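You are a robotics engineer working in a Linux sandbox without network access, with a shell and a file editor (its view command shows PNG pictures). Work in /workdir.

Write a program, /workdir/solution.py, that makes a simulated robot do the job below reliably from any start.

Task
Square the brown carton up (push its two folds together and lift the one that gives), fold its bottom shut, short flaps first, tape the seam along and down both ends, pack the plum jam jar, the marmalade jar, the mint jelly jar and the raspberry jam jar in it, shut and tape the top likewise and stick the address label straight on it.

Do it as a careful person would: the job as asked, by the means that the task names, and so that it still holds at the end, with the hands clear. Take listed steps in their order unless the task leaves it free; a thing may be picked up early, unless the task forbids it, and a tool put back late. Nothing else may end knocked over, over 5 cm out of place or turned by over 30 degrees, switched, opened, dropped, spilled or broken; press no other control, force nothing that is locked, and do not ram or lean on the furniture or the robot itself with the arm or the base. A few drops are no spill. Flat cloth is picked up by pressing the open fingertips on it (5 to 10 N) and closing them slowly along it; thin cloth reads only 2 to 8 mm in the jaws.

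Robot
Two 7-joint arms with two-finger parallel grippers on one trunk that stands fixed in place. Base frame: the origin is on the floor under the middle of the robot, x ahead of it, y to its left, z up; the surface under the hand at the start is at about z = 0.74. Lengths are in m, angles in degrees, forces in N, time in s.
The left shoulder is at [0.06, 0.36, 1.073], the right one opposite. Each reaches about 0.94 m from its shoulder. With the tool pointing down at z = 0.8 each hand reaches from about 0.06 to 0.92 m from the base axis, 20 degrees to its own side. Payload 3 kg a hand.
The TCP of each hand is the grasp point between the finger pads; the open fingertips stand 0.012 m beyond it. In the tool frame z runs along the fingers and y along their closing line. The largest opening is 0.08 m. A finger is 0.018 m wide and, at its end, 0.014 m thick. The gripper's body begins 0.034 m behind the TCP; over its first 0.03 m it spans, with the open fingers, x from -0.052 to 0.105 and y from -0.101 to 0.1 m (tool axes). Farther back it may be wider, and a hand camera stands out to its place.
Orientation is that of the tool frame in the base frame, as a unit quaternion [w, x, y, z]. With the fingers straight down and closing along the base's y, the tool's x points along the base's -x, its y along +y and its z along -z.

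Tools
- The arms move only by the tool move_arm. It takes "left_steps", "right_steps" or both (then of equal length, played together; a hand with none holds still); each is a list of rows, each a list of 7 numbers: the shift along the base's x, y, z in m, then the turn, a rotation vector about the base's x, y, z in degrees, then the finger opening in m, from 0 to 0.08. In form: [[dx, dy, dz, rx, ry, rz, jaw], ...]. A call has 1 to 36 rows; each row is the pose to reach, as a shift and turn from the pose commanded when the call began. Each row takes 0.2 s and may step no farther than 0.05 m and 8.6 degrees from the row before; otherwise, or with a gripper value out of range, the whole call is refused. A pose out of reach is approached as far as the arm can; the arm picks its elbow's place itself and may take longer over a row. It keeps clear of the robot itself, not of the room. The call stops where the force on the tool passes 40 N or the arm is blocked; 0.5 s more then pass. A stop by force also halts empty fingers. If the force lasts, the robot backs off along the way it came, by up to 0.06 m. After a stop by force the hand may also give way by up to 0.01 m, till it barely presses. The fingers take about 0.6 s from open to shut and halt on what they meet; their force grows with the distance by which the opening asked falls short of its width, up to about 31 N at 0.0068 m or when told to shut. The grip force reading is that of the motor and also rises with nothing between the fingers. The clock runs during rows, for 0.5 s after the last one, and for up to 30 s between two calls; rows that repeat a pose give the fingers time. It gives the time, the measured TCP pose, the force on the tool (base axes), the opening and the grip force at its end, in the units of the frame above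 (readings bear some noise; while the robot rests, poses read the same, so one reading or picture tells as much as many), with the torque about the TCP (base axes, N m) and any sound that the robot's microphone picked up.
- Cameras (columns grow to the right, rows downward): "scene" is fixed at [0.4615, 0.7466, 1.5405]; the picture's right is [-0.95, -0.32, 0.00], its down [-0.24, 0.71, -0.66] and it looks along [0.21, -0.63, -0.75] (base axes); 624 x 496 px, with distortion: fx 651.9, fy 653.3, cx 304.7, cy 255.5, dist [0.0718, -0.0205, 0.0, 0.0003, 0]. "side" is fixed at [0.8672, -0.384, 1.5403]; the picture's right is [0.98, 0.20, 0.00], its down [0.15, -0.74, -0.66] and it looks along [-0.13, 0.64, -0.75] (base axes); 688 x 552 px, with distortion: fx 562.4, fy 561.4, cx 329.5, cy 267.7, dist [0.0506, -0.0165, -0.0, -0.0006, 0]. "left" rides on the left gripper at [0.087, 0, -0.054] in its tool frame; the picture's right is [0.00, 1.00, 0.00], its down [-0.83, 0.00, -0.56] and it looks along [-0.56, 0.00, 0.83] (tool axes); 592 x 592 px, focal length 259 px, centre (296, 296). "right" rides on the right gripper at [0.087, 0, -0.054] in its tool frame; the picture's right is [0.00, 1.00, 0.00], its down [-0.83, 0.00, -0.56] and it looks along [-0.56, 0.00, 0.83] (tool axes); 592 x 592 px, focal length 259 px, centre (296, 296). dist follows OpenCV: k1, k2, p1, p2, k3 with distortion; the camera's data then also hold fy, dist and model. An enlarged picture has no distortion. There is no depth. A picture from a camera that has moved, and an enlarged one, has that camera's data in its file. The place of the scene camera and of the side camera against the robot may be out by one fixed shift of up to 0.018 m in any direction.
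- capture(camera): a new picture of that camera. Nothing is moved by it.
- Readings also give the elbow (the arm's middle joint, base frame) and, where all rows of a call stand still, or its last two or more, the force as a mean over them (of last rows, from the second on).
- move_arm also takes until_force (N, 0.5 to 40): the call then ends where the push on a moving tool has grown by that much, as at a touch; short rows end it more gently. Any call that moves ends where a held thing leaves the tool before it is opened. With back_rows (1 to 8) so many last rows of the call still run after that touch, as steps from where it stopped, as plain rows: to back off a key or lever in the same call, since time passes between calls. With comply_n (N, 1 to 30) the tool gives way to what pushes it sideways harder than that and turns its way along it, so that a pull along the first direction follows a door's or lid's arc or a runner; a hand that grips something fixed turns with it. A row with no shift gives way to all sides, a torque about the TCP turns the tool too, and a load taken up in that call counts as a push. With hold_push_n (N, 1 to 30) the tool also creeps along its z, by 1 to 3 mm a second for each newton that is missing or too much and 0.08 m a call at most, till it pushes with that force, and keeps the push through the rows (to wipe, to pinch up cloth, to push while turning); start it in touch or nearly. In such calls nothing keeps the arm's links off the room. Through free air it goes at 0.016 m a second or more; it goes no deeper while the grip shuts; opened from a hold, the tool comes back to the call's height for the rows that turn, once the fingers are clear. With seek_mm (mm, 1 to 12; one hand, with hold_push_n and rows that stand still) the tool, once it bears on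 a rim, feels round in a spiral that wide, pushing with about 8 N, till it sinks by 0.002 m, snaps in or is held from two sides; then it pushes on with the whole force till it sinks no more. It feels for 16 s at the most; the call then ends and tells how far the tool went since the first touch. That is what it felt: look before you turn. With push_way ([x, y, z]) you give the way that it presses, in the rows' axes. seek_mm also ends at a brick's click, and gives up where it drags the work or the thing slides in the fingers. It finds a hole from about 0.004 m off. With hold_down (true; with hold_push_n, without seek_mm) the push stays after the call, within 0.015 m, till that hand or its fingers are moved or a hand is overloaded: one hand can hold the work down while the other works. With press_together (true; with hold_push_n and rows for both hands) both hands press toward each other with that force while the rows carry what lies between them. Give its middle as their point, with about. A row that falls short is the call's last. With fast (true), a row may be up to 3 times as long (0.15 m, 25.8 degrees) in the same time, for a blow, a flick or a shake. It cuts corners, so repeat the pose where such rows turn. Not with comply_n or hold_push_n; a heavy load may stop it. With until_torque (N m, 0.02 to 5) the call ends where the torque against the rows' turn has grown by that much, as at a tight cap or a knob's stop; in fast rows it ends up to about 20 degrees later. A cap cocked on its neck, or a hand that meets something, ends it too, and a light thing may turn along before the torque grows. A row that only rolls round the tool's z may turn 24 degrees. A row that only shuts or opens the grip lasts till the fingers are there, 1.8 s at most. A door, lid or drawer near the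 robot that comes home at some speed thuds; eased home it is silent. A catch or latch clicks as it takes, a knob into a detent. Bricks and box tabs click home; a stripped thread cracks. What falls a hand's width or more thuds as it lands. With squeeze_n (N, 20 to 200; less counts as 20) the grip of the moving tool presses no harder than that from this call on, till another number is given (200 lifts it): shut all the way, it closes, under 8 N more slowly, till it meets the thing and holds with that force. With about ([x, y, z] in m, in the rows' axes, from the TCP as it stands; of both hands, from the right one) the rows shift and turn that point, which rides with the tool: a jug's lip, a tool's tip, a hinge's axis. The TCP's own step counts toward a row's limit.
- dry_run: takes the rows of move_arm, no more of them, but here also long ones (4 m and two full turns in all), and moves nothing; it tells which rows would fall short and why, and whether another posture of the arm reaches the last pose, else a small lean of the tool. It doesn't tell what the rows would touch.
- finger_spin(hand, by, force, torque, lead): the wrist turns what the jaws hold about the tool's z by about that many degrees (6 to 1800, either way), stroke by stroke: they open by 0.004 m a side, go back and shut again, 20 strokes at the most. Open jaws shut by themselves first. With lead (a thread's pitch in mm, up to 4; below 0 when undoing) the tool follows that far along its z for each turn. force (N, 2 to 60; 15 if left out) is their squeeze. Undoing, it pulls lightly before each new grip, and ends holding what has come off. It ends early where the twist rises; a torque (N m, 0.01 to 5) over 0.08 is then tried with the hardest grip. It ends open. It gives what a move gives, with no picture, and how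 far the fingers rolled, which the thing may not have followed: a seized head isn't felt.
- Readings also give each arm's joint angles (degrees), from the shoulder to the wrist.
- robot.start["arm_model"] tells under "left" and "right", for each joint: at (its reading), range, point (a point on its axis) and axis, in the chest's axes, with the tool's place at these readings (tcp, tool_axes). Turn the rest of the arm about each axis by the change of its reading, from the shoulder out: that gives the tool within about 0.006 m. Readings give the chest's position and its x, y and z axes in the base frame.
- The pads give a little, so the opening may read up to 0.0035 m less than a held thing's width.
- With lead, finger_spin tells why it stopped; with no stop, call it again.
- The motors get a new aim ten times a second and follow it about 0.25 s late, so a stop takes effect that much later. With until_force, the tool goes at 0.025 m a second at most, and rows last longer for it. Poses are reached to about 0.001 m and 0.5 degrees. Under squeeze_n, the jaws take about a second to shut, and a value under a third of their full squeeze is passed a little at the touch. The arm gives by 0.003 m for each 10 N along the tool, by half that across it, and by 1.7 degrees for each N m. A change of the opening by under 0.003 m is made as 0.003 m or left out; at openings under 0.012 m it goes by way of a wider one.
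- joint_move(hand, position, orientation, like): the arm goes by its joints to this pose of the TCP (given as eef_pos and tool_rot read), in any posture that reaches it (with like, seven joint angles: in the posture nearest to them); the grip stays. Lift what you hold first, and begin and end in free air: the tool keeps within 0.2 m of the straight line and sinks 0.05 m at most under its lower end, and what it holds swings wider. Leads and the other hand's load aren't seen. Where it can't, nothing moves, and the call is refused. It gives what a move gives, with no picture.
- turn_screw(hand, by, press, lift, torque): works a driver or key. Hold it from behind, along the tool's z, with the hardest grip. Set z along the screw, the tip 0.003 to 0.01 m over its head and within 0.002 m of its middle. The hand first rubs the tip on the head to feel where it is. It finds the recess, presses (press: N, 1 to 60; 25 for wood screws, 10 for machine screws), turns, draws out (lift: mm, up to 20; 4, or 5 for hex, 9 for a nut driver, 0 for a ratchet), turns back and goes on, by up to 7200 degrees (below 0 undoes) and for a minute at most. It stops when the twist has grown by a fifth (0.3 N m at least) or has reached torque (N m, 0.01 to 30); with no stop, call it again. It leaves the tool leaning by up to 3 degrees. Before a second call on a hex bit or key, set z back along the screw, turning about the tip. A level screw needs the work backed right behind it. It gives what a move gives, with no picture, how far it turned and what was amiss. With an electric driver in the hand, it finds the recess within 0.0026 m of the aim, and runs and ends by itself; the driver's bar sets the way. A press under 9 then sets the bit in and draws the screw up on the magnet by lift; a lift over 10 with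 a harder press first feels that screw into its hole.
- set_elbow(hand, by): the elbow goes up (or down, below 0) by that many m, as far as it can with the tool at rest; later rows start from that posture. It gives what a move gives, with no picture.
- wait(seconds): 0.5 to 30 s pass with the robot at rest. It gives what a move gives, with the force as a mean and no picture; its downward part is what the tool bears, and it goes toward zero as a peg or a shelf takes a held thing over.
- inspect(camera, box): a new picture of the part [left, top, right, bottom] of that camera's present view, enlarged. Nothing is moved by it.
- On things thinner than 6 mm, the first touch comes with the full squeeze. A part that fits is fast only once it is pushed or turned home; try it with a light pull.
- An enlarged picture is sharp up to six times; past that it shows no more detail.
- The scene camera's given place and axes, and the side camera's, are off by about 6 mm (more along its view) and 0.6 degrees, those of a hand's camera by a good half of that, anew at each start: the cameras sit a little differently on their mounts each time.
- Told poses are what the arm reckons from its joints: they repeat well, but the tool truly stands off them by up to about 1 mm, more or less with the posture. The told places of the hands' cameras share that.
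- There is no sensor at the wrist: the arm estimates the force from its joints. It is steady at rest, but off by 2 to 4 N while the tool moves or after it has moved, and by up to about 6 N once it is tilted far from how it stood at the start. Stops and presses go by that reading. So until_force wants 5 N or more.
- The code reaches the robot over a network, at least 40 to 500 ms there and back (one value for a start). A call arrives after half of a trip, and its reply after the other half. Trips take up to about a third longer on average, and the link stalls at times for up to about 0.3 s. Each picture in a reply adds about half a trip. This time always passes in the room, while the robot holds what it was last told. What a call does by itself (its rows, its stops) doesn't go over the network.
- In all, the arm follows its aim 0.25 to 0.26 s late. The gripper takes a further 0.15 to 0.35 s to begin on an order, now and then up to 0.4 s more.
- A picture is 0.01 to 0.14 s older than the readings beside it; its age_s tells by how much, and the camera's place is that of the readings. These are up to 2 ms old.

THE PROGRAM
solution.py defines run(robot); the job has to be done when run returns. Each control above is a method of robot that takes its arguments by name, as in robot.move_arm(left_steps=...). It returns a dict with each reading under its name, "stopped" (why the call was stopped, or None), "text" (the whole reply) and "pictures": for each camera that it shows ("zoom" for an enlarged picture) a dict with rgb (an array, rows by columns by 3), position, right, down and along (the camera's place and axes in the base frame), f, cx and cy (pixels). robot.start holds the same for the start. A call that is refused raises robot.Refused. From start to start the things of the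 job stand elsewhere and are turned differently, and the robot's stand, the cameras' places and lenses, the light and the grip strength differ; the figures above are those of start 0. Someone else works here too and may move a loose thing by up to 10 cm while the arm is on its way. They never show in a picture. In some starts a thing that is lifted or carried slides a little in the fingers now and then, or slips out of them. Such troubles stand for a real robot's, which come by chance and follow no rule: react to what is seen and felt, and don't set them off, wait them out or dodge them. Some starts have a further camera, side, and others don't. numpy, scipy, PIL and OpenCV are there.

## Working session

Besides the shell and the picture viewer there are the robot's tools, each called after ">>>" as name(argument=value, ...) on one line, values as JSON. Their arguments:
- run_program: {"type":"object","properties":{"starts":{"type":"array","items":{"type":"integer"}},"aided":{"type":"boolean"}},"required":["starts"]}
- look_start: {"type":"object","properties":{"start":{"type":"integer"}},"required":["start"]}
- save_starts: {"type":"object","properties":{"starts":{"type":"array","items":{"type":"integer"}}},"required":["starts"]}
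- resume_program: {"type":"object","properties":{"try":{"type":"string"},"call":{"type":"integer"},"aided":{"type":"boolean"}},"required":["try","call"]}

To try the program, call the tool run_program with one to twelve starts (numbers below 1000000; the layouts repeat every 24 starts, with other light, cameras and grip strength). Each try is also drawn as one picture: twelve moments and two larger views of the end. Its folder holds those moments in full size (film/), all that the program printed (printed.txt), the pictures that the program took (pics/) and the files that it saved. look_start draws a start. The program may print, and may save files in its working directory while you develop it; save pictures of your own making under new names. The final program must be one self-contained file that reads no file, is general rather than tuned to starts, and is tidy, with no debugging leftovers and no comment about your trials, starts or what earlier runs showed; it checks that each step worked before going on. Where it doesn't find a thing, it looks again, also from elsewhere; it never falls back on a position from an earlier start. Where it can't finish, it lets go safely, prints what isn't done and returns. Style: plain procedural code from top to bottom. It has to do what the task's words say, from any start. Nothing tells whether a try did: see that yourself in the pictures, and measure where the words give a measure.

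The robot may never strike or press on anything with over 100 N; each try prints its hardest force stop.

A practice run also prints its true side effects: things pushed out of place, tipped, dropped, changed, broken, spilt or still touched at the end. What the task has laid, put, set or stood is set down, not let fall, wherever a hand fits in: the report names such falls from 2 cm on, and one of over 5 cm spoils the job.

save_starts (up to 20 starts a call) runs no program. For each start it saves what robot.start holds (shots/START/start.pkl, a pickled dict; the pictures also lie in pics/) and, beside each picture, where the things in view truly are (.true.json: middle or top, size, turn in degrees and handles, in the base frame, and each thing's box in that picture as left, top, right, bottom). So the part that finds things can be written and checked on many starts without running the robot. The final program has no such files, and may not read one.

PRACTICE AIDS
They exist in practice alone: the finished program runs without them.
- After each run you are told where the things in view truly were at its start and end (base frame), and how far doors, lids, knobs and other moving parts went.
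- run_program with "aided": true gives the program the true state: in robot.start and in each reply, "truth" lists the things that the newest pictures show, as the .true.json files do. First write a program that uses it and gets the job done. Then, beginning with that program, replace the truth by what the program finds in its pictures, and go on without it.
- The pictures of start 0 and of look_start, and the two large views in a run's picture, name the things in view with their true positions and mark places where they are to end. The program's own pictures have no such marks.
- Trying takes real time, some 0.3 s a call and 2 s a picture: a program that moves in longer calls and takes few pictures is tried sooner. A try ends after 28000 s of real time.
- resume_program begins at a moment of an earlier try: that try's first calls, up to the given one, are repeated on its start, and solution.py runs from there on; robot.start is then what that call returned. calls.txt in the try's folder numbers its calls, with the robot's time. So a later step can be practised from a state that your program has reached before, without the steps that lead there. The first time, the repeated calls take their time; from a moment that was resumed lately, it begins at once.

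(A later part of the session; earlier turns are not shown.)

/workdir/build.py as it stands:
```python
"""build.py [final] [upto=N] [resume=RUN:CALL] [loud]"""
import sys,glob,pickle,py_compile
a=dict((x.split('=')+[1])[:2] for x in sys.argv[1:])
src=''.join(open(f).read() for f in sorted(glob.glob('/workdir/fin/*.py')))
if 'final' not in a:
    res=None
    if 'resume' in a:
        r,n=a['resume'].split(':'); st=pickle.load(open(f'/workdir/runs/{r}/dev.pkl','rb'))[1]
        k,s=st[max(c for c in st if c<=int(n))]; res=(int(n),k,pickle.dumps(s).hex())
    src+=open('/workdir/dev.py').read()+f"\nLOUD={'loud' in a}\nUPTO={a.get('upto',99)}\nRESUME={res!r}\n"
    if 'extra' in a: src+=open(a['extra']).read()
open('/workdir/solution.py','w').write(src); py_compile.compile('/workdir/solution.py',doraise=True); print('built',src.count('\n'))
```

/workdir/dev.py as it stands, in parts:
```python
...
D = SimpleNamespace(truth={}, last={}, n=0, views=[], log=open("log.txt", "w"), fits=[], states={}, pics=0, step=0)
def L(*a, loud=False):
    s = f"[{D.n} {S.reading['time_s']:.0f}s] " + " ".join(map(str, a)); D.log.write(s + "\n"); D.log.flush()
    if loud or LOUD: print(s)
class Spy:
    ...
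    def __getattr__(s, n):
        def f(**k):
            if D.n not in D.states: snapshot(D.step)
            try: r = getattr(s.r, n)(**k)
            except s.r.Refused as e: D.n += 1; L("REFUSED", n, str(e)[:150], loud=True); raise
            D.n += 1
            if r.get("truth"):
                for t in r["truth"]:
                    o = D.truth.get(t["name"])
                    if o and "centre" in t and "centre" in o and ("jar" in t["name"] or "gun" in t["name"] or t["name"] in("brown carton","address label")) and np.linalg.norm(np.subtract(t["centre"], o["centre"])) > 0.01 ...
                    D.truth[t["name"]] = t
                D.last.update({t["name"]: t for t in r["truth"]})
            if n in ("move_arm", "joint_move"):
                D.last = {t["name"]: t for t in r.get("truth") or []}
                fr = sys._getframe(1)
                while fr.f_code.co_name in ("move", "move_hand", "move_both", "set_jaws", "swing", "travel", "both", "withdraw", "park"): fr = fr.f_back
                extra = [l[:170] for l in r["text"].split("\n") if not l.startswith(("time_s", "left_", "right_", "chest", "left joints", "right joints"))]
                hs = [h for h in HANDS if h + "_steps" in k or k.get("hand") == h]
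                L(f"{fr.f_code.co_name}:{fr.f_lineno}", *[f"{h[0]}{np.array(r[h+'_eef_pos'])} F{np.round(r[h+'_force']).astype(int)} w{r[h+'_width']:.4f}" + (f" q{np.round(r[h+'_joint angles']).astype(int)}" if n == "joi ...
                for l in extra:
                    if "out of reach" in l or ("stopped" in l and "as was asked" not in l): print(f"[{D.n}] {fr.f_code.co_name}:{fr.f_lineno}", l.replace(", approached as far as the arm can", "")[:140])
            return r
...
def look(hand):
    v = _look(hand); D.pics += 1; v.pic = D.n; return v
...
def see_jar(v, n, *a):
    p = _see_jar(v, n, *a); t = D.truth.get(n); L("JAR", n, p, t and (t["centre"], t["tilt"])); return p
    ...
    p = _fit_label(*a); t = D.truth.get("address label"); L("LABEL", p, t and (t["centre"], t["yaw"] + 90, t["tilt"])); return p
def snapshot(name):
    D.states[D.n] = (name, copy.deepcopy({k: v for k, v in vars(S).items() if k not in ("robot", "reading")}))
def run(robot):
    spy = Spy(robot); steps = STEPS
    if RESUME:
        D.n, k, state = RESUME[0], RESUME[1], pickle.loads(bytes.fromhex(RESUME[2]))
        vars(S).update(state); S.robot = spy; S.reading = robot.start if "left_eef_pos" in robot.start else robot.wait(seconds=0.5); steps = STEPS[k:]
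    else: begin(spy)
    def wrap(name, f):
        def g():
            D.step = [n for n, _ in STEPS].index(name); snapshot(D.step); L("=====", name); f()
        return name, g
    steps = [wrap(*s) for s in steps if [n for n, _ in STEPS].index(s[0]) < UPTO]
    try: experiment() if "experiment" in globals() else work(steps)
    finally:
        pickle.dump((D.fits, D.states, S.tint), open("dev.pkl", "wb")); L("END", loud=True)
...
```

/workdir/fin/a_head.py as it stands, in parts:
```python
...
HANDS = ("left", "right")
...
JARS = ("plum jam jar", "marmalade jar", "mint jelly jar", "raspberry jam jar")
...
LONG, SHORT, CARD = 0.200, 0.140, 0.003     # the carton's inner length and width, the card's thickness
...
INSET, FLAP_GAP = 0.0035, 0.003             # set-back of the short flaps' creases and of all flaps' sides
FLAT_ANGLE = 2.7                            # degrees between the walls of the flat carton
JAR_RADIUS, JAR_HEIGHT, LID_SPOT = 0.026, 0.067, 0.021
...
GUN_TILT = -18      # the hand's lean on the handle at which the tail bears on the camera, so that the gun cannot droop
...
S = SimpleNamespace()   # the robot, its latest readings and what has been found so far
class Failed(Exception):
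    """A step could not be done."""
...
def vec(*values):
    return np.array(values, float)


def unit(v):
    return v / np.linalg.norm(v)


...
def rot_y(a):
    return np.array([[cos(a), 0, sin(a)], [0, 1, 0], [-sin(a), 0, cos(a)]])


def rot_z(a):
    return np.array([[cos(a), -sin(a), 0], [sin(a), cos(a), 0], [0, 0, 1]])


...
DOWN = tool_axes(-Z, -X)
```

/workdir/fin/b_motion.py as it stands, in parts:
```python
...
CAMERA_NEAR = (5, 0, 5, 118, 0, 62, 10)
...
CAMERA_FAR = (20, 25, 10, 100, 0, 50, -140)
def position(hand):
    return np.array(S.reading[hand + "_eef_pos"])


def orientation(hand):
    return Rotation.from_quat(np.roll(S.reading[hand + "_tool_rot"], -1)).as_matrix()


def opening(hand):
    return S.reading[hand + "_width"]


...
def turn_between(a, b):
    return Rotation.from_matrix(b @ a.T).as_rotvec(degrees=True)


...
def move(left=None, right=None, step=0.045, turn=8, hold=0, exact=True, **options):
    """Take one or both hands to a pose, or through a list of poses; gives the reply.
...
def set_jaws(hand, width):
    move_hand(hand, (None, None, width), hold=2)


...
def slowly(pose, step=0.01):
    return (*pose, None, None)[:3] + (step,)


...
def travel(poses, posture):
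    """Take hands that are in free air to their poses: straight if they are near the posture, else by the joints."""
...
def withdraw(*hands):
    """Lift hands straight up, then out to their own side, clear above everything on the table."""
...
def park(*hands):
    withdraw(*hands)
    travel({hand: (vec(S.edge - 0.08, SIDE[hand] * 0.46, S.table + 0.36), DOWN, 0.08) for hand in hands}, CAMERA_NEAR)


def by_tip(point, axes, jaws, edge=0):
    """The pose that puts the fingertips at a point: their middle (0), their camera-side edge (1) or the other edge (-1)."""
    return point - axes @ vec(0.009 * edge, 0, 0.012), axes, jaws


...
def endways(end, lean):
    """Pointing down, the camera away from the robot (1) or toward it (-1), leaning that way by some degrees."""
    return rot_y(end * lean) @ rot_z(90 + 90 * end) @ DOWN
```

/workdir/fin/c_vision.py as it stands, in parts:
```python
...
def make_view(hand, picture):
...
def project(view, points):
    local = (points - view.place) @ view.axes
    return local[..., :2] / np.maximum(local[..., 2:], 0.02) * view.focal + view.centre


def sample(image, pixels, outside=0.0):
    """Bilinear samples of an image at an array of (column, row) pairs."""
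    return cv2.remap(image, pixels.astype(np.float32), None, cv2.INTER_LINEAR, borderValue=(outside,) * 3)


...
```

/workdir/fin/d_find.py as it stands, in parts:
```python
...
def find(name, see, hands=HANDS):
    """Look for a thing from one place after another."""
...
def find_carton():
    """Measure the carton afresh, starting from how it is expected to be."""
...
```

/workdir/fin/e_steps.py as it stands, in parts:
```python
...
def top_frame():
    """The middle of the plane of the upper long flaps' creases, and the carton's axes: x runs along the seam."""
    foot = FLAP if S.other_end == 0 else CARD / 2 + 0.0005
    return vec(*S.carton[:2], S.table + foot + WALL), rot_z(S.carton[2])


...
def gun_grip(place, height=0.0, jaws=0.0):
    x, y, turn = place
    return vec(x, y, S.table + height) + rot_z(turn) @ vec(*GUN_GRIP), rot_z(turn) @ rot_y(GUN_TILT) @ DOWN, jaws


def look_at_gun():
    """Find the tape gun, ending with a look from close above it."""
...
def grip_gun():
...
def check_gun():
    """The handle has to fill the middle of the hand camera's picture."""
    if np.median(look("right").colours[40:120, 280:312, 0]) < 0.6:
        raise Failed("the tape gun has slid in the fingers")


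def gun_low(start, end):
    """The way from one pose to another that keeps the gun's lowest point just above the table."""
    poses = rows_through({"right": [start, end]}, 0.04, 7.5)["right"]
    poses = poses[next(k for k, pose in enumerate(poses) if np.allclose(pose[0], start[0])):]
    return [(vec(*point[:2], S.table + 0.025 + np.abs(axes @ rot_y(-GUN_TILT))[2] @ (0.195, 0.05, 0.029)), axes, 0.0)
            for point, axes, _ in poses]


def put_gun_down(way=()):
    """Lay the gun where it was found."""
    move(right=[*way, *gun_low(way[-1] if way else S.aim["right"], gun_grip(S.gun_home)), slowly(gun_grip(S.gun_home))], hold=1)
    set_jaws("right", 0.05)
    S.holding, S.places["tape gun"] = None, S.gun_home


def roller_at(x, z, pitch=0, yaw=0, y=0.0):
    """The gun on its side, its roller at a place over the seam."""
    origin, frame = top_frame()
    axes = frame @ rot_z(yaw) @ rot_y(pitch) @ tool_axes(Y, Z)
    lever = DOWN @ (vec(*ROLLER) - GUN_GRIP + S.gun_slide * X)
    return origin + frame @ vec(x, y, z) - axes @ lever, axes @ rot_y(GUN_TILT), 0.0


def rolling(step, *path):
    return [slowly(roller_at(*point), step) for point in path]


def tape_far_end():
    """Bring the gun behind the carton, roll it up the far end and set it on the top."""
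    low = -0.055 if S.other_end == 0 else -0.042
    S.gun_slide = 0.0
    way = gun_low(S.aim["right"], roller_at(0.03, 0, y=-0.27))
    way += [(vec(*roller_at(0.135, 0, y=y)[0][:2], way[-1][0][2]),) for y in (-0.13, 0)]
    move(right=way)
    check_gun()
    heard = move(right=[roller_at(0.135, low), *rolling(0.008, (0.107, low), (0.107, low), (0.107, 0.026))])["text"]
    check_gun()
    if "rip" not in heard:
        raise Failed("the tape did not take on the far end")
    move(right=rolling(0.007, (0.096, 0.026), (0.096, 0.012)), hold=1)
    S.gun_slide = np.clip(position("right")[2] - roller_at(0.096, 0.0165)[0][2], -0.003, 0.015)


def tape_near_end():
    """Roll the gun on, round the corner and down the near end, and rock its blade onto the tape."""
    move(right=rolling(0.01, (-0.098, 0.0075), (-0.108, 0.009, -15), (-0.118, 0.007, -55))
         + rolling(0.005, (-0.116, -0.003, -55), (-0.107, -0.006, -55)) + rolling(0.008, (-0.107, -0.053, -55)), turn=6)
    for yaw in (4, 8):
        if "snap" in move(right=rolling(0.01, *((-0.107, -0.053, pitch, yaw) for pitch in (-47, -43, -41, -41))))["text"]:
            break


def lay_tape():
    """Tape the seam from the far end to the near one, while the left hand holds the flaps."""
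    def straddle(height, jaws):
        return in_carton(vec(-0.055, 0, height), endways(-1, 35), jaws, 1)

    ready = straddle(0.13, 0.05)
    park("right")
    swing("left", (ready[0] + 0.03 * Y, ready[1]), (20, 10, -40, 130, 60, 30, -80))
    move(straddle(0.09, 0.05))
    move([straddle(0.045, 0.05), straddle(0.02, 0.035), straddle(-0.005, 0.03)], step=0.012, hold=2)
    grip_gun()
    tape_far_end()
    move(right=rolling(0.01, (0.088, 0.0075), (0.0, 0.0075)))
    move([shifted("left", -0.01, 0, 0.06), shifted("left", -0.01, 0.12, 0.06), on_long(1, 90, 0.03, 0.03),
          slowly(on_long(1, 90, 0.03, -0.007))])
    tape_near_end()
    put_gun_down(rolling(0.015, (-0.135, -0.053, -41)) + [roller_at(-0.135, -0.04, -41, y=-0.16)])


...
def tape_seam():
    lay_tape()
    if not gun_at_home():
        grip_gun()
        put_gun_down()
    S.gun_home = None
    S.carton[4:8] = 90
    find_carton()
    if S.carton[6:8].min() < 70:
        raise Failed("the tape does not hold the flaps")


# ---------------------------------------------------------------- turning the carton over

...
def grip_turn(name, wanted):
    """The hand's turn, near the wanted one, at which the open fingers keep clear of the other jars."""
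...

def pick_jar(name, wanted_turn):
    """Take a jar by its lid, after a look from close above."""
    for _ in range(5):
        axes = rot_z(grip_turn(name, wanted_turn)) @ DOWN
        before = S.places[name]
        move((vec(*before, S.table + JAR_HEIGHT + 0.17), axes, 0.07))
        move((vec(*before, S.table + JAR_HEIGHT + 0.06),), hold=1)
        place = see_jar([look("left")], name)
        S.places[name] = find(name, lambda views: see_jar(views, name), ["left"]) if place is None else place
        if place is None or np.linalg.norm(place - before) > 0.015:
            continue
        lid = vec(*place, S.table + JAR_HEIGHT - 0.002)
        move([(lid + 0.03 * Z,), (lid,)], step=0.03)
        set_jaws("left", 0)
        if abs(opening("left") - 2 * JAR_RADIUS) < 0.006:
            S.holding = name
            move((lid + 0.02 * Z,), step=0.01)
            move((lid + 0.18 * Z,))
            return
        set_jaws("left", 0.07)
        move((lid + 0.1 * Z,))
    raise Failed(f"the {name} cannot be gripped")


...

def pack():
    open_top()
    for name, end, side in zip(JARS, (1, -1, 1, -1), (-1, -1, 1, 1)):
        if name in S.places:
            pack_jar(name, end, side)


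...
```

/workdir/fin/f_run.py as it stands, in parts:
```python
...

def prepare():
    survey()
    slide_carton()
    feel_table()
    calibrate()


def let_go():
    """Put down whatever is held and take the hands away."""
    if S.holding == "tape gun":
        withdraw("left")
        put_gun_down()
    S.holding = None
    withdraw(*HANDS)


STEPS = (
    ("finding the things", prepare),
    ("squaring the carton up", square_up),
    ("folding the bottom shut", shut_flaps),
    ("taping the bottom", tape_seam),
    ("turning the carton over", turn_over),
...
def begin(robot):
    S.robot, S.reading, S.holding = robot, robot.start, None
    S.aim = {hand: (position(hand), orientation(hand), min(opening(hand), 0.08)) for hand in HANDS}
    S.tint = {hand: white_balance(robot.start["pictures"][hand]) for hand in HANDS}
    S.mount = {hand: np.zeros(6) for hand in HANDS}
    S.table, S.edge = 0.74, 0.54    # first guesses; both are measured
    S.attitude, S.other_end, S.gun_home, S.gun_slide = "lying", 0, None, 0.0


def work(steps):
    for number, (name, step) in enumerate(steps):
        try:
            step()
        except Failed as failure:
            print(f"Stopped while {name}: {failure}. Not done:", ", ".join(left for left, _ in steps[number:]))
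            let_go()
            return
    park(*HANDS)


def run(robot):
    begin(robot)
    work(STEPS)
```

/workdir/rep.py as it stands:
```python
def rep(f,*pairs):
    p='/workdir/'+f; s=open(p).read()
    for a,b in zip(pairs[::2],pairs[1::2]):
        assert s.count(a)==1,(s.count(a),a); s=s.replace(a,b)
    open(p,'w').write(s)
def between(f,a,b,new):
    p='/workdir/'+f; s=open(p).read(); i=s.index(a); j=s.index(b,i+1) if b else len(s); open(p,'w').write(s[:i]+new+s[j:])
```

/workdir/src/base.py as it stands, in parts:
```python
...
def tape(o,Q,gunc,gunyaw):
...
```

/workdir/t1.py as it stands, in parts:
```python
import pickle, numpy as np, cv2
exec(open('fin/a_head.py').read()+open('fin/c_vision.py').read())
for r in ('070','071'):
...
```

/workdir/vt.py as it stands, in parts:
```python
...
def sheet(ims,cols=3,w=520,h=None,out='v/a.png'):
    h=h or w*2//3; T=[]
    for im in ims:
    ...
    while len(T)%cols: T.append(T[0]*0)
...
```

View /workdir/v/a.png

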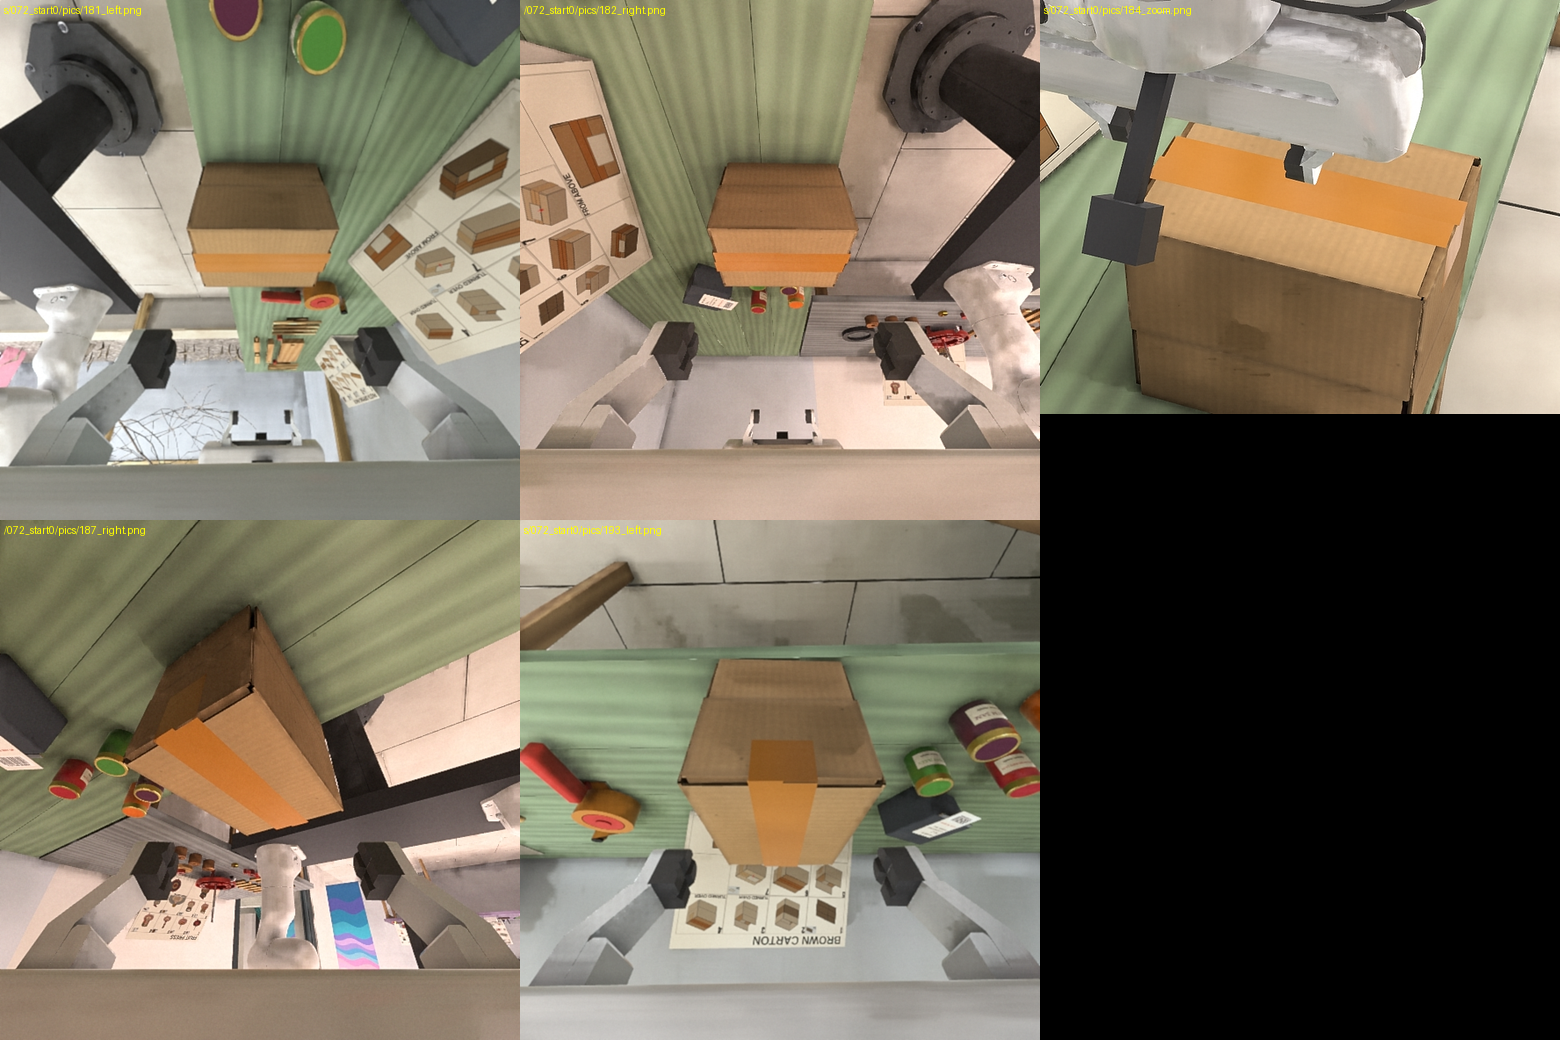

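```bash
cd /workdir
cat > t2.py <<'EOF'
from vt import *
import glob
def load(f):
    p=json.load(open(f[:-4]+'.json')); p['rgb']=np.array(Image.open(f).convert('RGB')); return p
def restore(run,n=None):
    fits,states,tint=pickle.load(open(f'runs/{run}/dev.pkl','rb')); vars(S).update(states[n or max(states)][1])
exec(open('fin/e_steps.py').read())
if __name__=='__main__':
    restore('072_start0'); o,f=top_frame(); ims=[]
    for name,hand,end in (('187_right','right',1),('193_left','left',-1)):
        v=make_view(hand,load(f'runs/072_start0/pics/{name}.png'))
        ys,zs=np.arange(-0.08,0.08,0.0005),np.arange(0.005,-0.1,-0.0005)
        g=np.stack(np.broadcast_arrays(end*0.103,ys,zs[:,None]),-1)@f.T+o
        ims.append(sample(v.rgb,project(v,g)).astype(np.uint8))
        c=sample(v.colours,project(v,g)); d=c[...,0]-c[...,1]
        print((d[:,136:184].mean(1)-(d[:,40:80].mean(1)+d[:,240:280].mean(1))/2)[10::10].round(2))
    sheet(ims,2,640,420)
EOF
python3 t2.py
```

```text
[ 0.33  0.28  0.24  0.23  0.22  0.21  0.21  0.2   0.22  0.23  0.2   0.19  0.13  0.06  0.03  0.01  0.02  0.01  0.01 -0.   -0.03]
[ 0.48  0.57  0.56  0.55  0.54  0.52  0.54  0.52  0.28 -0.01 -0.    0.    0.   -0.    0.01  0.    0.01  0.01 -0.   -0.01 -0.  ]
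```

View /workdir/v/a.png

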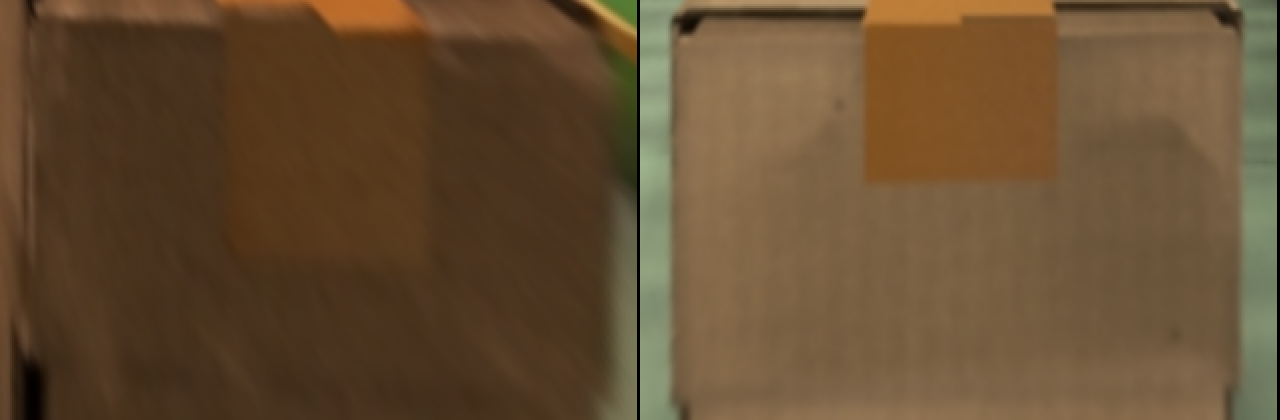

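```bash
cd /workdir; cat > p1.py <<'EOF'
from rep import *
between('fin/e_steps.py','def gun_low(','def roller_at(','''def gun_low(start, end):
    """The way from one pose to another that keeps the gun's lowest point just above the table."""
    spin = turn_between(start[1], end[1])
    way = []
    for share in np.linspace(0, 1, 2 + int(np.linalg.norm(spin) / 7.8)):
        point = start[0] + share * (end[0] - start[0])
        axes = Rotation.from_rotvec(share * spin, degrees=True).as_matrix() @ start[1]
        way.append((vec(*point[:2], S.table + 0.025 + np.abs(axes @ rot_y(-GUN_TILT))[2] @ (0.195, 0.05, 0.029)), axes))
    return way


def release_gun():
    set_jaws("right", 0.05)
    S.holding, S.places["tape gun"] = None, S.gun_home


def put_gun_back(way):
    """Go on from a way to where the gun was found, and lay it down."""
    home = gun_grip(S.gun_home)
    move(right=[*way, *gun_low(way[-1], home), slowly(home)], hold=1)
    release_gun()


def lay_gun_aside():
    """Lay down a gun that may hang askew in the fingers: lower it till it touches, then draw its handle back and down."""
    point = position("right") + 0.025 * unit(position("right") - top_frame()[0])
    height = max(point[2] - S.table, 0.06)
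    move(right=[(point,), (vec(point[0], min(point[1], S.carton[1] - 0.2), point[2]),), gun_grip(S.gun_home, height)],
         step=0.02, exact=False)
    move(right=gun_grip(S.gun_home), until_force=7)
    point, back = position("right"), rot_z(S.gun_home[2]) @ -X
    rest = point[2] - gun_grip(S.gun_home)[0][2]
    move(right=[(point + rest * (away * back - down * Z),) for away, down in ((0.4, 0.17), (0.6, 0.45), (0.6, 1))], step=0.012)
    release_gun()


''')
between('fin/e_steps.py','def tape_near_end(','def lay_tape(','''def tape_near_end():
    """Roll the gun on, round the corner and down the near end, and rock its blade onto the tape."""
    move(right=rolling(0.011, (-0.098, 0.0075), (-0.108, 0.009, -15), (-0.118, 0.007, -55))
         + rolling(0.0055, (-0.116, -0.003, -55), (-0.106, -0.006, -55)) + rolling(0.008, (-0.101, -0.054, -55)), turn=7)
    for yaw in (4, 8):
        if "snap" in move(right=rolling(0.01, *((-0.103, -0.054, pitch, yaw) for pitch in (-47, -43, -41, -41))))["text"]:
            break


''')
between('fin/e_steps.py','    put_gun_down(rolling(0.015','# ---------------------------------------------------------------- turning','''    put_gun_back(rolling(0.015, (-0.135, -0.054, -41)) + [roller_at(-0.135, -0.04, -41, y=-0.16)])


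def tape_shows(view, spots):
    """Whether tape covers all these spots of the seam, given as (x, z), going by its colour against the card beside it."""
    origin, frame = top_frame()
    points = np.array([[(x, y, z) for y in np.linspace(-0.06, 0.06, 21)] for x, z in spots])
    colours = sample(view.colours, project(view, origin + points @ frame.T))
    orange = colours[..., 0] - colours[..., 1]
    card = np.minimum(orange[:, :3].mean(axis=1), orange[:, -3:].mean(axis=1))
    return np.all(np.median(orange[:, 8:13], axis=1) - card > 0.1)


def seam_taped(depth):
    """Look from the near and from the far side whether tape runs along the seam and that far down both ends."""
    find_carton()
    origin, frame = top_frame()
    leg = np.arange(-0.01, -depth, -0.02)
    park("left")
    travel({"right": by_tip(origin + frame @ vec(-0.13, 0, 0.08), frame @ endways(-1, 20), 0.08)}, CAMERA_NEAR)
    if not tape_shows(look("right"), [(x, CARD) for x in np.linspace(-0.09, 0.09, 10)] + [(-LONG / 2 - CARD, z) for z in leg]):
        return False
    travel({"right": by_tip(origin + frame @ vec(0.14, -0.03, 0.08), frame @ endways(1, -18), 0.08)}, CAMERA_FAR)
    return tape_shows(look("right"), [(LONG / 2 + CARD, z) for z in leg])


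def tidy_gun():
    """See to it that the gun lies where it was found."""
    for _ in range(3):
        off = look_at_gun() - S.gun_home
        if np.linalg.norm(off[:2]) < 0.025 and abs(off[2]) < 12:
            return
        grip_gun()
        put_gun_back([gun_grip(S.places["tape gun"], 0.025)])
    raise Failed("the tape gun does not lie in its place")


def tape_seam():
    """Lay strips till one is whole; only the first has to reach all the way down the ends."""
    while S.strips == 0 or not seam_taped(0.06 if S.strips == 1 else 0.04):
        if S.strips == 4:
            raise Failed("the tape does not take")
        lay_tape()
        tidy_gun()
    S.carton[4:8] = 90
    if S.gun_astray:
        tidy_gun()
    S.strips, S.gun_home = 0, None


''')
rep('fin/e_steps.py','''    move(right=way)
    check_gun()
''','''    move(right=way)
    check_gun()
    S.strips += 1
''','''    if S.gun_astray:
        tidy_gun()
''','''    tidy_gun()
''','''        lay_tape()
        tidy_gun()
''','''        lay_tape()
        S.carton[4:8] = 90
''','''    S.carton[4:8] = 90
    tidy_gun()
''','''    tidy_gun()
''')
between('fin/e_steps.py','def pick_jar(','def pack():','''def look_at_jar(name, wanted_turn):
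    """Find a jar, ending with a look from close above it, the hand turned to take it."""
    for _ in range(5):
        before = S.places[name]
        travel({"left": (vec(*before, S.table + JAR_HEIGHT + 0.17), rot_z(grip_turn(name, wanted_turn)) @ DOWN, 0.07)}, CAMERA_NEAR)
        if not inside_carton(before):
            move((vec(*before, S.table + JAR_HEIGHT + 0.06),), hold=1)
        place = see_jar([look("left")], name)
        S.places[name] = find(name, lambda views: see_jar(views, name), ["left"]) if place is None else place
        if place is not None and np.linalg.norm(place - before) < 0.015:
            return place
    raise Failed(f"the {name} cannot be made out")


def inside_carton(place):
    return np.all(np.abs((place - S.carton[:2]) @ rot_z(S.carton[2])[:2, :2]) < (LONG / 2, SHORT / 2))


def lid_point(place, height=0.0):
    return vec(*place, S.table + JAR_HEIGHT - 0.002 + height)


def put_jar_back():
    place = S.places[S.holding]
    height = max(position("left")[2] - lid_point(place)[2], 0.17)
    move([(lid_point(position("left")[:2], height),), (lid_point(place, height), rot_z(grip_turn(S.holding, 0)) @ DOWN),
          (lid_point(place, 0.04),)], step=0.03)
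    move((lid_point(place),), until_force=8)
    set_jaws("left", 0.07)
    S.holding = None


def lower_jar_in(name, end, side):
    """Take a jar by its lid and set it into one quarter of the carton, leaning toward the middle to clear the short flap."""
    lid = lid_point(S.places[name])
    move([(lid + 0.03 * Z,), slowly((lid,), 0.015)], step=0.03)
    set_jaws("left", 0)
    if abs(opening("left") - 2 * JAR_RADIUS) > 0.006:
        raise Failed(f"the {name} was missed")
    S.holding = name
    frame, lean = rot_z(S.carton[2]), rot_y(-end * 12)
    foot = vec(*S.carton[:2], S.table + CARTON_FLOOR) + frame @ vec(end * (0.046 - JAR_RADIUS), side * 0.031, 0)
    down = foot + frame @ lean @ vec(end * JAR_RADIUS, 0, JAR_HEIGHT - 0.002)
    turned = rot_z(side * 90) @ DOWN
    move([slowly((lid + 0.02 * Z,)), (lid + 0.165 * Z,), (down + 0.155 * Z, frame @ turned),
          (down + 0.07 * Z, frame @ lean @ turned), slowly((down + 0.02 * Z,), 0.02)])
    move((down,), step=0.01, hold=1, until_force=8)
    move((S.aim["left"][0] + frame @ vec(end * 0.005, 0, 0), None, 0.07), hold=2)
    S.holding = None
    move((down + 0.19 * Z,))


def pack_jar(name, end, side):
    park("right")
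    if not inside_carton(look_at_jar(name, S.carton[2] + side * 90)):
        lower_jar_in(name, end, side)
    place = see_jar(find_carton(), name, CARTON_FLOOR, S.carton[:2])
    if place is None or not inside_carton(place):
        raise Failed(f"the {name} does not stand in the carton")
    del S.places[name]


''')
rep('fin/a_head.py','''FLAT_ANGLE = 2.7 ''','''CARTON_FLOOR = 0.0075                       # the height of the shut bottom's inner face
FLAT_ANGLE = 2.7 ''')
between('fin/f_run.py','def let_go():','STEPS = (','''def let_go():
    """Put down whatever is held, free the fingers and take the hands away."""
    if S.holding == "tape gun":
        lay_gun_aside()
    elif S.holding in JARS:
        put_jar_back()
    S.holding = None
    move(*((None, None, min(max(opening(hand) + 0.01, 0.03), 0.08)) for hand in HANDS), hold=2)
    move(*((position(hand) - 0.04 * orientation(hand)[:, 2],) for hand in HANDS), step=0.015, exact=False)
    withdraw(*HANDS)


''')
between('fin/f_run.py','def work(','def run(','''def succeeds(name, step):
    """Do a step; after a mishap let go, look at the carton again and take the step up from how things then are."""
    for attempt in range(ATTEMPTS):
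        try:
            if attempt:
                let_go()
                if step is not prepare:
                    find_carton()
            step()
            return True
        except Failed as failure:
            print(f"Trouble while {name}: {failure}.")
    return False


def work(steps):
    for number, (name, step) in enumerate(steps):
        if not succeeds(name, step):
            print("Not done:", ", ".join(left for left, _ in steps[number:]))
            break
    try:
        let_go()
        park(*HANDS)
    except Failed as failure:
        print(f"Trouble while taking the hands away: {failure}.")


''')
rep('fin/f_run.py','''S.attitude, S.other_end, S.gun_home, S.gun_slide = "lying", 0, None, 0.0''','''S.attitude, S.other_end = "lying", 0
    S.strips, S.gun_home, S.gun_slide = 0, None, 0.0''','''def prepare():''','''ATTEMPTS = 6


def prepare():''')
rep('dev.py','''        def g():
            D.step = [n for n, _ in STEPS].index(name); snapshot(D.step); L("=====", name); f()
        return name, g
    steps = [wrap(*s) for s in steps if''','''        pass
    steps = [s for s in steps if''','''def snapshot(name):''','''_succeeds, _tape_shows = succeeds, tape_shows
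def succeeds(name, step):
    D.step = [n for n, _ in STEPS].index(name); snapshot(D.step); L("=====", name); return _succeeds(name, step)
def tape_shows(view, spots):
    origin, frame = top_frame()
    points = np.array([[(x, y, z) for y in np.linspace(-0.06, 0.06, 21)] for x, z in spots])
    colours = sample(view.colours, project(view, origin + points @ frame.T)); o = colours[..., 0] - colours[..., 1]
    r = _tape_shows(view, spots); L("TAPE", r, (np.median(o[:, 8:13], axis=1) - np.minimum(o[:, :3].mean(axis=1), o[:, -3:].mean(axis=1))).round(2), "slide", round(S.gun_slide, 4)); return r
def snapshot(name):''','''w{r[h+'_width']:.4f}"''','''w{r[h+'_width']:.4f}" + (f" g{r[h+'_finger_force']:.0f}" if r[h+'_finger_force'] > 5 else "")''','''        vars(S).update(state);''','''        S.strips, S.gun_home, S.gun_slide = 0, None, 0.0
        vars(S).update(state);''')
EOF
python3 p1.py; sed -n '/^def tape_seam/,/^# ---/p' fin/e_steps.py; python3 build.py
```

```text
def tape_seam():
    """Lay strips till one is whole; only the first has to reach all the way down the ends."""
    while S.strips == 0 or not seam_taped(0.06 if S.strips == 1 else 0.04):
        if S.strips == 4:
            raise Failed("the tape does not take")
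        lay_tape()
        S.carton[4:8] = 90
    tidy_gun()
    S.strips, S.gun_home = 0, None


# ---------------------------------------------------------------- turning the carton over
built 1545
```

>>> run_program(starts=[0,18,3,9], aided=true)

```text
start 0: the program ran to its end; ended at 697 s after 322 calls; force stops 0; side effects: none; picture: runs/073_start0/film.png
truly, at the start (base frame, m): brown carton middle [0.713, 0.109, 0.742], turned -85.0 degrees; plum jam jar middle [0.622, 0.318, 0.773], turned -85.0 degrees; brown carton inside top [0.671, 0.106, 0.813], turned -85.0 degrees; marmalade jar middle [0.598, 0.4, 0.773], turned -72.0 degrees; mint jelly jar middle [0.708, 0.29, 0.773], turned -81.0 degrees; raspberry jam jar middle [0.717, 0.438, 0.773], turned -62.0 degrees; address label middle [0.828, 0.37, 0.815], turned -121.0 degrees; brown carton back bottom flap middle [0.642, -0.037, 0.751], turned to 0.0 degrees (shut 90.0, open 0.0); brown carton right bottom flap middle [0.648, -0.067, 0.744], turned to -0.0 degrees (shut 90.0, open 0.0); brown carton back wall middle [0.725, -0.03, 0.751], turned to 178.0 degrees (shut 90.0, open 0.0); brown carton right wall middle [0.728, -0.06, 0.744], turned to 2.0 degrees (shut 90.0, open 0.0); brown carton front bottom flap middle [0.63, 0.102, 0.742], turned to 0.0 degrees (shut 90.0, open 0.0); brown carton left bottom flap middle [0.631, 0.132, 0.748], turned to 0.0 degrees (shut 90.0, open 0.0); brown carton left wall middle [0.711, 0.139, 0.748], turned to 2.0 degrees (shut 90.0, open 0.0); brown carton back top flap middle [0.809, -0.023, 0.751], turned to 0.0 degrees (shut 90.0, open 0.0); brown carton right top flap middle [0.807, -0.053, 0.744], turned to -0.0 degrees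 (shut 90.0, open 0.0)
truly, at the end (base frame, m): brown carton middle [0.657, 0.126, 0.859], turned -179.0 degrees; plum jam jar middle [0.622, 0.318, 0.773], turned -85.0 degrees; brown carton inside top [0.658, 0.054, 0.901], turned -179.0 degrees; marmalade jar middle [0.598, 0.4, 0.773], turned -72.0 degrees; mint jelly jar middle [0.708, 0.29, 0.773], turned -81.0 degrees; raspberry jam jar middle [0.717, 0.438, 0.773], turned -62.0 degrees; address label middle [0.828, 0.37, 0.815], turned -121.0 degrees
truly, parts that move: brown carton back bottom flap turns from 90 (shut) to 0 (open) degrees: 0 at the start, -89.7 to 90.4 on the way, 90.3 at the end; brown carton right bottom flap turns from 90 (shut) to 0 (open) degrees: -0 at the start, -0.4 to 111 on the way, 90 at the end; brown carton back wall turns from 90 (shut) to 0 (open) degrees: 178 at the start, 46 to 178 on the way, 92.1 at the end; brown carton right wall turns from 90 (shut) to 0 (open) degrees: 2 at the start, 2 to 134 on the way, 87.9 at the end; brown carton front bottom flap turns from 90 (shut) to 0 (open) degrees: 0 at the start, -88.9 to 90.3 on the way, 90.3 at the end; brown carton left bottom flap turns from 90 (shut) to 0 (open) degrees: 0 at the start, 0 to 112.5 on the way, 90 at the end; brown carton left wall turns from 90 (shut) to 0 (open) degrees: 2 at the start, 2 to 134 on the way, 87.9 at the end; brown carton back top flap turns from 90 (shut) to 0 (open) degrees: 0 at the start, -1.1 to 2 on the way, 1 at the end
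Trouble while taping the bottom: the tape does not take.
Trouble while taping the bottom: the tape does not take.
Trouble while taping the bottom: the tape does not take.
Trouble while taping the bottom: the tape does not take.
Trouble while taping the bottom: the tape does not take.
Trouble while taping the bottom: the tape does not take.
Not done: taping the bottom, turning the carton over, packing the jars, folding the top shut, taping the top, sticking the label on
[322 697s] END

start 18: the program ran to its end; ended at 725 s after 334 calls; force stops 1, the hardest at 54 N; side effects: none; picture: runs/073_start18/film.png
truly, at the start (base frame, m): brown carton middle [0.74, 0.12, 0.742], turned -90.0 degrees; plum jam jar middle [0.615, 0.32, 0.773], turned -100.0 degrees; brown carton inside top [0.698, 0.12, 0.813], turned -90.0 degrees; marmalade jar middle [0.615, 0.405, 0.773], turned -88.0 degrees; mint jelly jar middle [0.7, 0.32, 0.773], turned -76.0 degrees; raspberry jam jar middle [0.7, 0.405, 0.773], turned -64.0 degrees; address label middle [0.808, 0.37, 0.815], turned -90.0 degrees; brown carton back bottom flap middle [0.656, -0.02, 0.751], turned to 0.0 degrees (shut 90.0, open 0.0); brown carton right bottom flap middle [0.66, -0.05, 0.744], turned to -0.0 degrees (shut 90.0, open 0.0); brown carton front bottom flap middle [0.656, 0.12, 0.742], turned to 0.0 degrees (shut 90.0, open 0.0); brown carton left bottom flap middle [0.66, 0.15, 0.748], turned to 0.0 degrees (shut 90.0, open 0.0); brown carton back wall middle [0.74, -0.02, 0.751], turned to 178.0 degrees (shut 90.0, open 0.0); brown carton right wall middle [0.74, -0.05, 0.744], turned to 2.0 degrees (shut 90.0, open 0.0); brown carton left wall middle [0.74, 0.15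, 0.748], turned to 2.0 degrees (shut 90.0, open 0.0); brown carton back top flap middle [0.824, -0.02, 0.751], turned to 0.0 degrees (shut 90.0, open 0.0); brown carton right top flap middle [0.82, -0.05, 0.744], turned to -0.0 degrees (shut 90.0, open 0.0)
truly, at the end (base frame, m): brown carton middle [0.584, 0.2, 0.859], turned -180.0 degrees; plum jam jar middle [0.615, 0.32, 0.773], turned -100.0 degrees; brown carton inside top [0.585, 0.128, 0.901], turned -180.0 degrees; marmalade jar middle [0.615, 0.405, 0.773], turned -88.0 degrees; mint jelly jar middle [0.7, 0.32, 0.773], turned -76.0 degrees; raspberry jam jar middle [0.7, 0.405, 0.773], turned -64.0 degrees; address label middle [0.808, 0.37, 0.815], turned -90.0 degrees; brown carton front bottom flap middle [0.584, 0.164, 0.907], turned to 90.3 degrees (shut 90.0, open 0.0); brown carton right bottom flap middle [0.515, 0.126, 0.903], turned to 90.0 degrees (shut 90.0, open 0.0); brown carton right wall middle [0.479, 0.127, 0.859], turned to 87.3 degrees (shut 90.0, open 0.0); brown carton left bottom flap middle [0.647, 0.13, 0.903], turned to 90.0 degrees (shut 90.0, open 0.0); brown carton back bottom flap middle [0.578, 0.092, 0.907], turned to 90.3 degrees (shut 90.0, open 0.0); brown carton front top flap middle [0.584, 0.199, 0.775], turned to 1.3 degrees (shut 90.0, open 0.0)
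truly, parts that move: brown carton back bottom flap turns from 90 (shut) to 0 (open) degrees: 0 at the start, -89.7 to 90.4 on the way, 90.3 at the end; brown carton right bottom flap turns from 90 (shut) to 0 (open) degrees: -0 at the start, -0.2 to 111.6 on the way, 90 at the end; brown carton front bottom flap turns from 90 (shut) to 0 (open) degrees: 0 at the start, -89.3 to 90.3 on the way, 90.3 at the end; brown carton left bottom flap turns from 90 (shut) to 0 (open) degrees: 0 at the start, 0 to 112.1 on the way, 90 at the end; brown carton back wall turns from 90 (shut) to 0 (open) degrees: 178 at the start, 46 to 178 on the way, 92.7 at the end; brown carton right wall turns from 90 (shut) to 0 (open) degrees: 2 at the start, 2 to 134 on the way, 87.3 at the end; brown carton left wall turns from 90 (shut) to 0 (open) degrees: 2 at the start, 2 to 134 on the way, 87.3 at the end; brown carton back top flap turns from 90 (shut) to 0 (open) degrees: 0 at the start, -1.2 to 1.6 on the way, 0.6 at the end
[230] tape_far_end:1066 right hand out of reach: row 24 (row 24: the arm is stretched; short by 0.041 m and 0.0 degrees)
Trouble while taping the bottom: the right hand cannot reach its pose.
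[231] lay_gun_aside:1039 right hand out of reach: row 1 (row 1: the arm is stretched; short by 0.012 m and 0.0 degrees)
[233] lay_gun_aside:1044 stopped in row 15 (right hand): the force on the tool passed its limit at 54 N (the readings are from after the stop); the commanded pose is
Trouble while taping the bottom: stopped in row 15 (right hand): the force on the tool passed its limit at 54 N (the readings are from after the stop); the commanded pose is now the measured one.
Trouble while taping the bottom: the tape does not take.
Trouble while taping the bottom: the tape does not take.
Trouble while taping the bottom: the tape does not take.
Trouble while taping the bottom: the tape does not take.
Not done: taping the bottom, turning the carton over, packing the jars, folding the top shut, taping the top, sticking the label on
[334 725s] END

start 3: the program ran to its end; ended at 690 s after 319 calls; force stops 0; side effects: none; picture: runs/073_start3/film.png
truly, at the start (base frame, m): brown carton middle [0.682, 0.103, 0.742], turned -74.0 degrees; plum jam jar middle [0.618, 0.312, 0.773], turned -108.0 degrees; brown carton inside top [0.642, 0.092, 0.813], turned -74.0 degrees; marmalade jar middle [0.609, 0.399, 0.773], turned -85.0 degrees; mint jelly jar middle [0.709, 0.314, 0.773], turned -79.0 degrees; raspberry jam jar middle [0.691, 0.453, 0.773], turned -53.0 degrees; address label middle [0.822, 0.39, 0.815], turned -77.0 degrees; brown carton left bottom flap middle [0.597, 0.11, 0.748], turned to 0.0 degrees (shut 90.0, open 0.0); brown carton front bottom flap middle [0.602, 0.08, 0.742], turned to 0.0 degrees (shut 90.0, open 0.0); pressing block middle [0.28, 0.64, 0.758], turned 0.0 degrees; brown carton back bottom flap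 middle [0.64, -0.054, 0.751], turned to 0.0 degrees (shut 90.0, open 0.0); brown carton right bottom flap middle [0.652, -0.082, 0.744], turned to -0.0 degrees (shut 90.0, open 0.0); pressing block middle [0.195, 0.65, 0.758], turned 0.0 degrees; brown carton left wall middle [0.674, 0.132, 0.748], turned to 2.0 degrees (shut 90.0, open 0.0)
truly, at the end (base frame, m): brown carton middle [0.657, 0.13, 0.859], turned -178.0 degrees; plum jam jar middle [0.618, 0.312, 0.773], turned -108.0 degrees; brown carton inside top [0.66, 0.059, 0.901], turned -178.0 degrees; marmalade jar middle [0.609, 0.399, 0.773], turned -85.0 degrees; mint jelly jar middle [0.709, 0.314, 0.773], turned -79.0 degrees; raspberry jam jar middle [0.691, 0.453, 0.773], turned -53.0 degrees; address label middle [0.822, 0.39, 0.815], turned -77.0 degrees; pressing block middle [0.28, 0.64, 0.758], turned 0.0 degrees
truly, parts that move: brown carton left bottom flap turns from 90 (shut) to 0 (open) degrees: 0 at the start, 0 to 112.3 on the way, 90 at the end; brown carton front bottom flap turns from 90 (shut) to 0 (open) degrees: 0 at the start, -88.8 to 90.4 on the way, 90.3 at the end; brown carton back bottom flap turns from 90 (shut) to 0 (open) degrees: 0 at the start, -90 to 90.4 on the way, 90.3 at the end; brown carton right bottom flap turns from 90 (shut) to 0 (open) degrees: -0 at the start, -0.6 to 111.1 on the way, 90 at the end; brown carton left wall turns from 90 (shut) to 0 (open) degrees: 2 at the start, 2 to 133.9 on the way, 87.6 at the end; brown carton left top flap turns from 90 (shut) to 0 (open) degrees: 0 at the start, 0 to 0 on the way, 0 at the end; brown carton front top flap turns from 90 (shut) to 0 (open) degrees: 0 at the start, -0.1 to 4.1 on the way,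 1.6 at the end; brown carton right wall turns from 90 (shut) to 0 (open) degrees: 2 at the start, 2 to 133.9 on the way, 87.6 at the end
Trouble while taping the bottom: the tape does not take.
Trouble while taping the bottom: the tape does not take.
Trouble while taping the bottom: the tape does not take.
Trouble while taping the bottom: the tape does not take.
Trouble while taping the bottom: the tape does not take.
Trouble while taping the bottom: the tape does not take.
Not done: taping the bottom, turning the carton over, packing the jars, folding the top shut, taping the top, sticking the label on
[319 690s] END

start 9: the program ran to its end; ended at 697 s after 340 calls; force stops 0; side effects: none; picture: runs/073_start9/film.png
truly, at the start (base frame, m): brown carton middle [0.722, 0.077, 0.742], turned -115.0 degrees; plum jam jar middle [0.604, 0.278, 0.773], turned -78.0 degrees; brown carton inside top [0.684, 0.095, 0.813], turned -115.0 degrees; marmalade jar middle [0.603, 0.444, 0.773], turned -76.0 degrees; mint jelly jar middle [0.722, 0.281, 0.773], turned -62.0 degrees; raspberry jam jar middle [0.689, 0.403, 0.773], turned -38.0 degrees; address label middle [0.832, 0.362, 0.815], turned -112.0 degrees; brown carton back wall middle [0.663, -0.05, 0.751], turned to 178.0 degrees (shut 90.0, open 0.0); brown carton back bottom flap middle [0.587, -0.015, 0.751], turned to 0.0 degrees (shut 90.0, open 0.0); brown carton right wall middle [0.65, -0.077, 0.744], turned to 2.0 degrees (shut 90.0, open 0.0); brown carton right bottom flap middle [0.578, -0.044, 0.744], turned to -0.0 degrees (shut 90.0, open 0.0); brown carton back top flap middle [0.739, -0.085, 0.751], turned to 0.0 degrees (shut 90.0, open 0.0); brown carton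 right top flap middle [0.723, -0.111, 0.744], turned to -0.0 degrees (shut 90.0, open 0.0); brown carton front bottom flap middle [0.646, 0.112, 0.742], turned to 0.0 degrees (shut 90.0, open 0.0); brown carton left wall middle [0.734, 0.105, 0.748], turned to 2.0 degrees (shut 90.0, open 0.0); brown carton left bottom flap middle [0.662, 0.138, 0.748], turned to 0.0 degrees (shut 90.0, open 0.0)
truly, at the end (base frame, m): brown carton middle [0.663, 0.117, 0.859], turned -178.0 degrees; plum jam jar middle [0.604, 0.278, 0.773], turned -78.0 degrees; brown carton inside top [0.666, 0.045, 0.901], turned -178.0 degrees; marmalade jar middle [0.603, 0.444, 0.773], turned -76.0 degrees; mint jelly jar middle [0.722, 0.281, 0.773], turned -62.0 degrees; raspberry jam jar middle [0.689, 0.403, 0.773], turned -38.0 degrees; address label middle [0.832, 0.362, 0.815], turned -112.0 degrees; pressing block middle [0.28, 0.64, 0.758], turned 0.0 degrees
truly, parts that move: brown carton back wall turns from 90 (shut) to 0 (open) degrees: 178 at the start, 46.2 to 178 on the way, 92.7 at the end; brown carton back bottom flap turns from 90 (shut) to 0 (open) degrees: 0 at the start, -89.6 to 90.4 on the way, 90.3 at the end; brown carton right wall turns from 90 (shut) to 0 (open) degrees: 2 at the start, 2 to 133.8 on the way, 87.3 at the end; brown carton right bottom flap turns from 90 (shut) to 0 (open) degrees: -0 at the start, -0.1 to 110.8 on the way, 90 at the end; brown carton back top flap turns from 90 (shut) to 0 (open) degrees: 0 at the start, -1.6 to 1.7 on the way, 1.7 at the end; brown carton right top flap turns from 90 (shut) to 0 (open) degrees: -0 at the start, -0 to -0 on the way, -0 at the end; brown carton front bottom flap turns from 90 (shut)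 to 0 (open) degrees: 0 at the start, -89.3 to 90.4 on the way, 90.3 at the end; brown carton left wall turns from 90 (shut) to 0 (open) degrees: 2 at the start, 2 to 133.8 on the way, 87.3 at the end
Trouble while taping the bottom: the tape does not take.
Trouble while taping the bottom: the tape does not take.
Trouble while taping the bottom: the tape does not take.
Trouble while taping the bottom: the tape does not take.
Trouble while taping the bottom: the tape does not take.
Trouble while taping the bottom: the tape does not take.
Not done: taping the bottom, turning the carton over, packing the jars, folding the top shut, taping the top, sticking the label on
[340 697s] END
```

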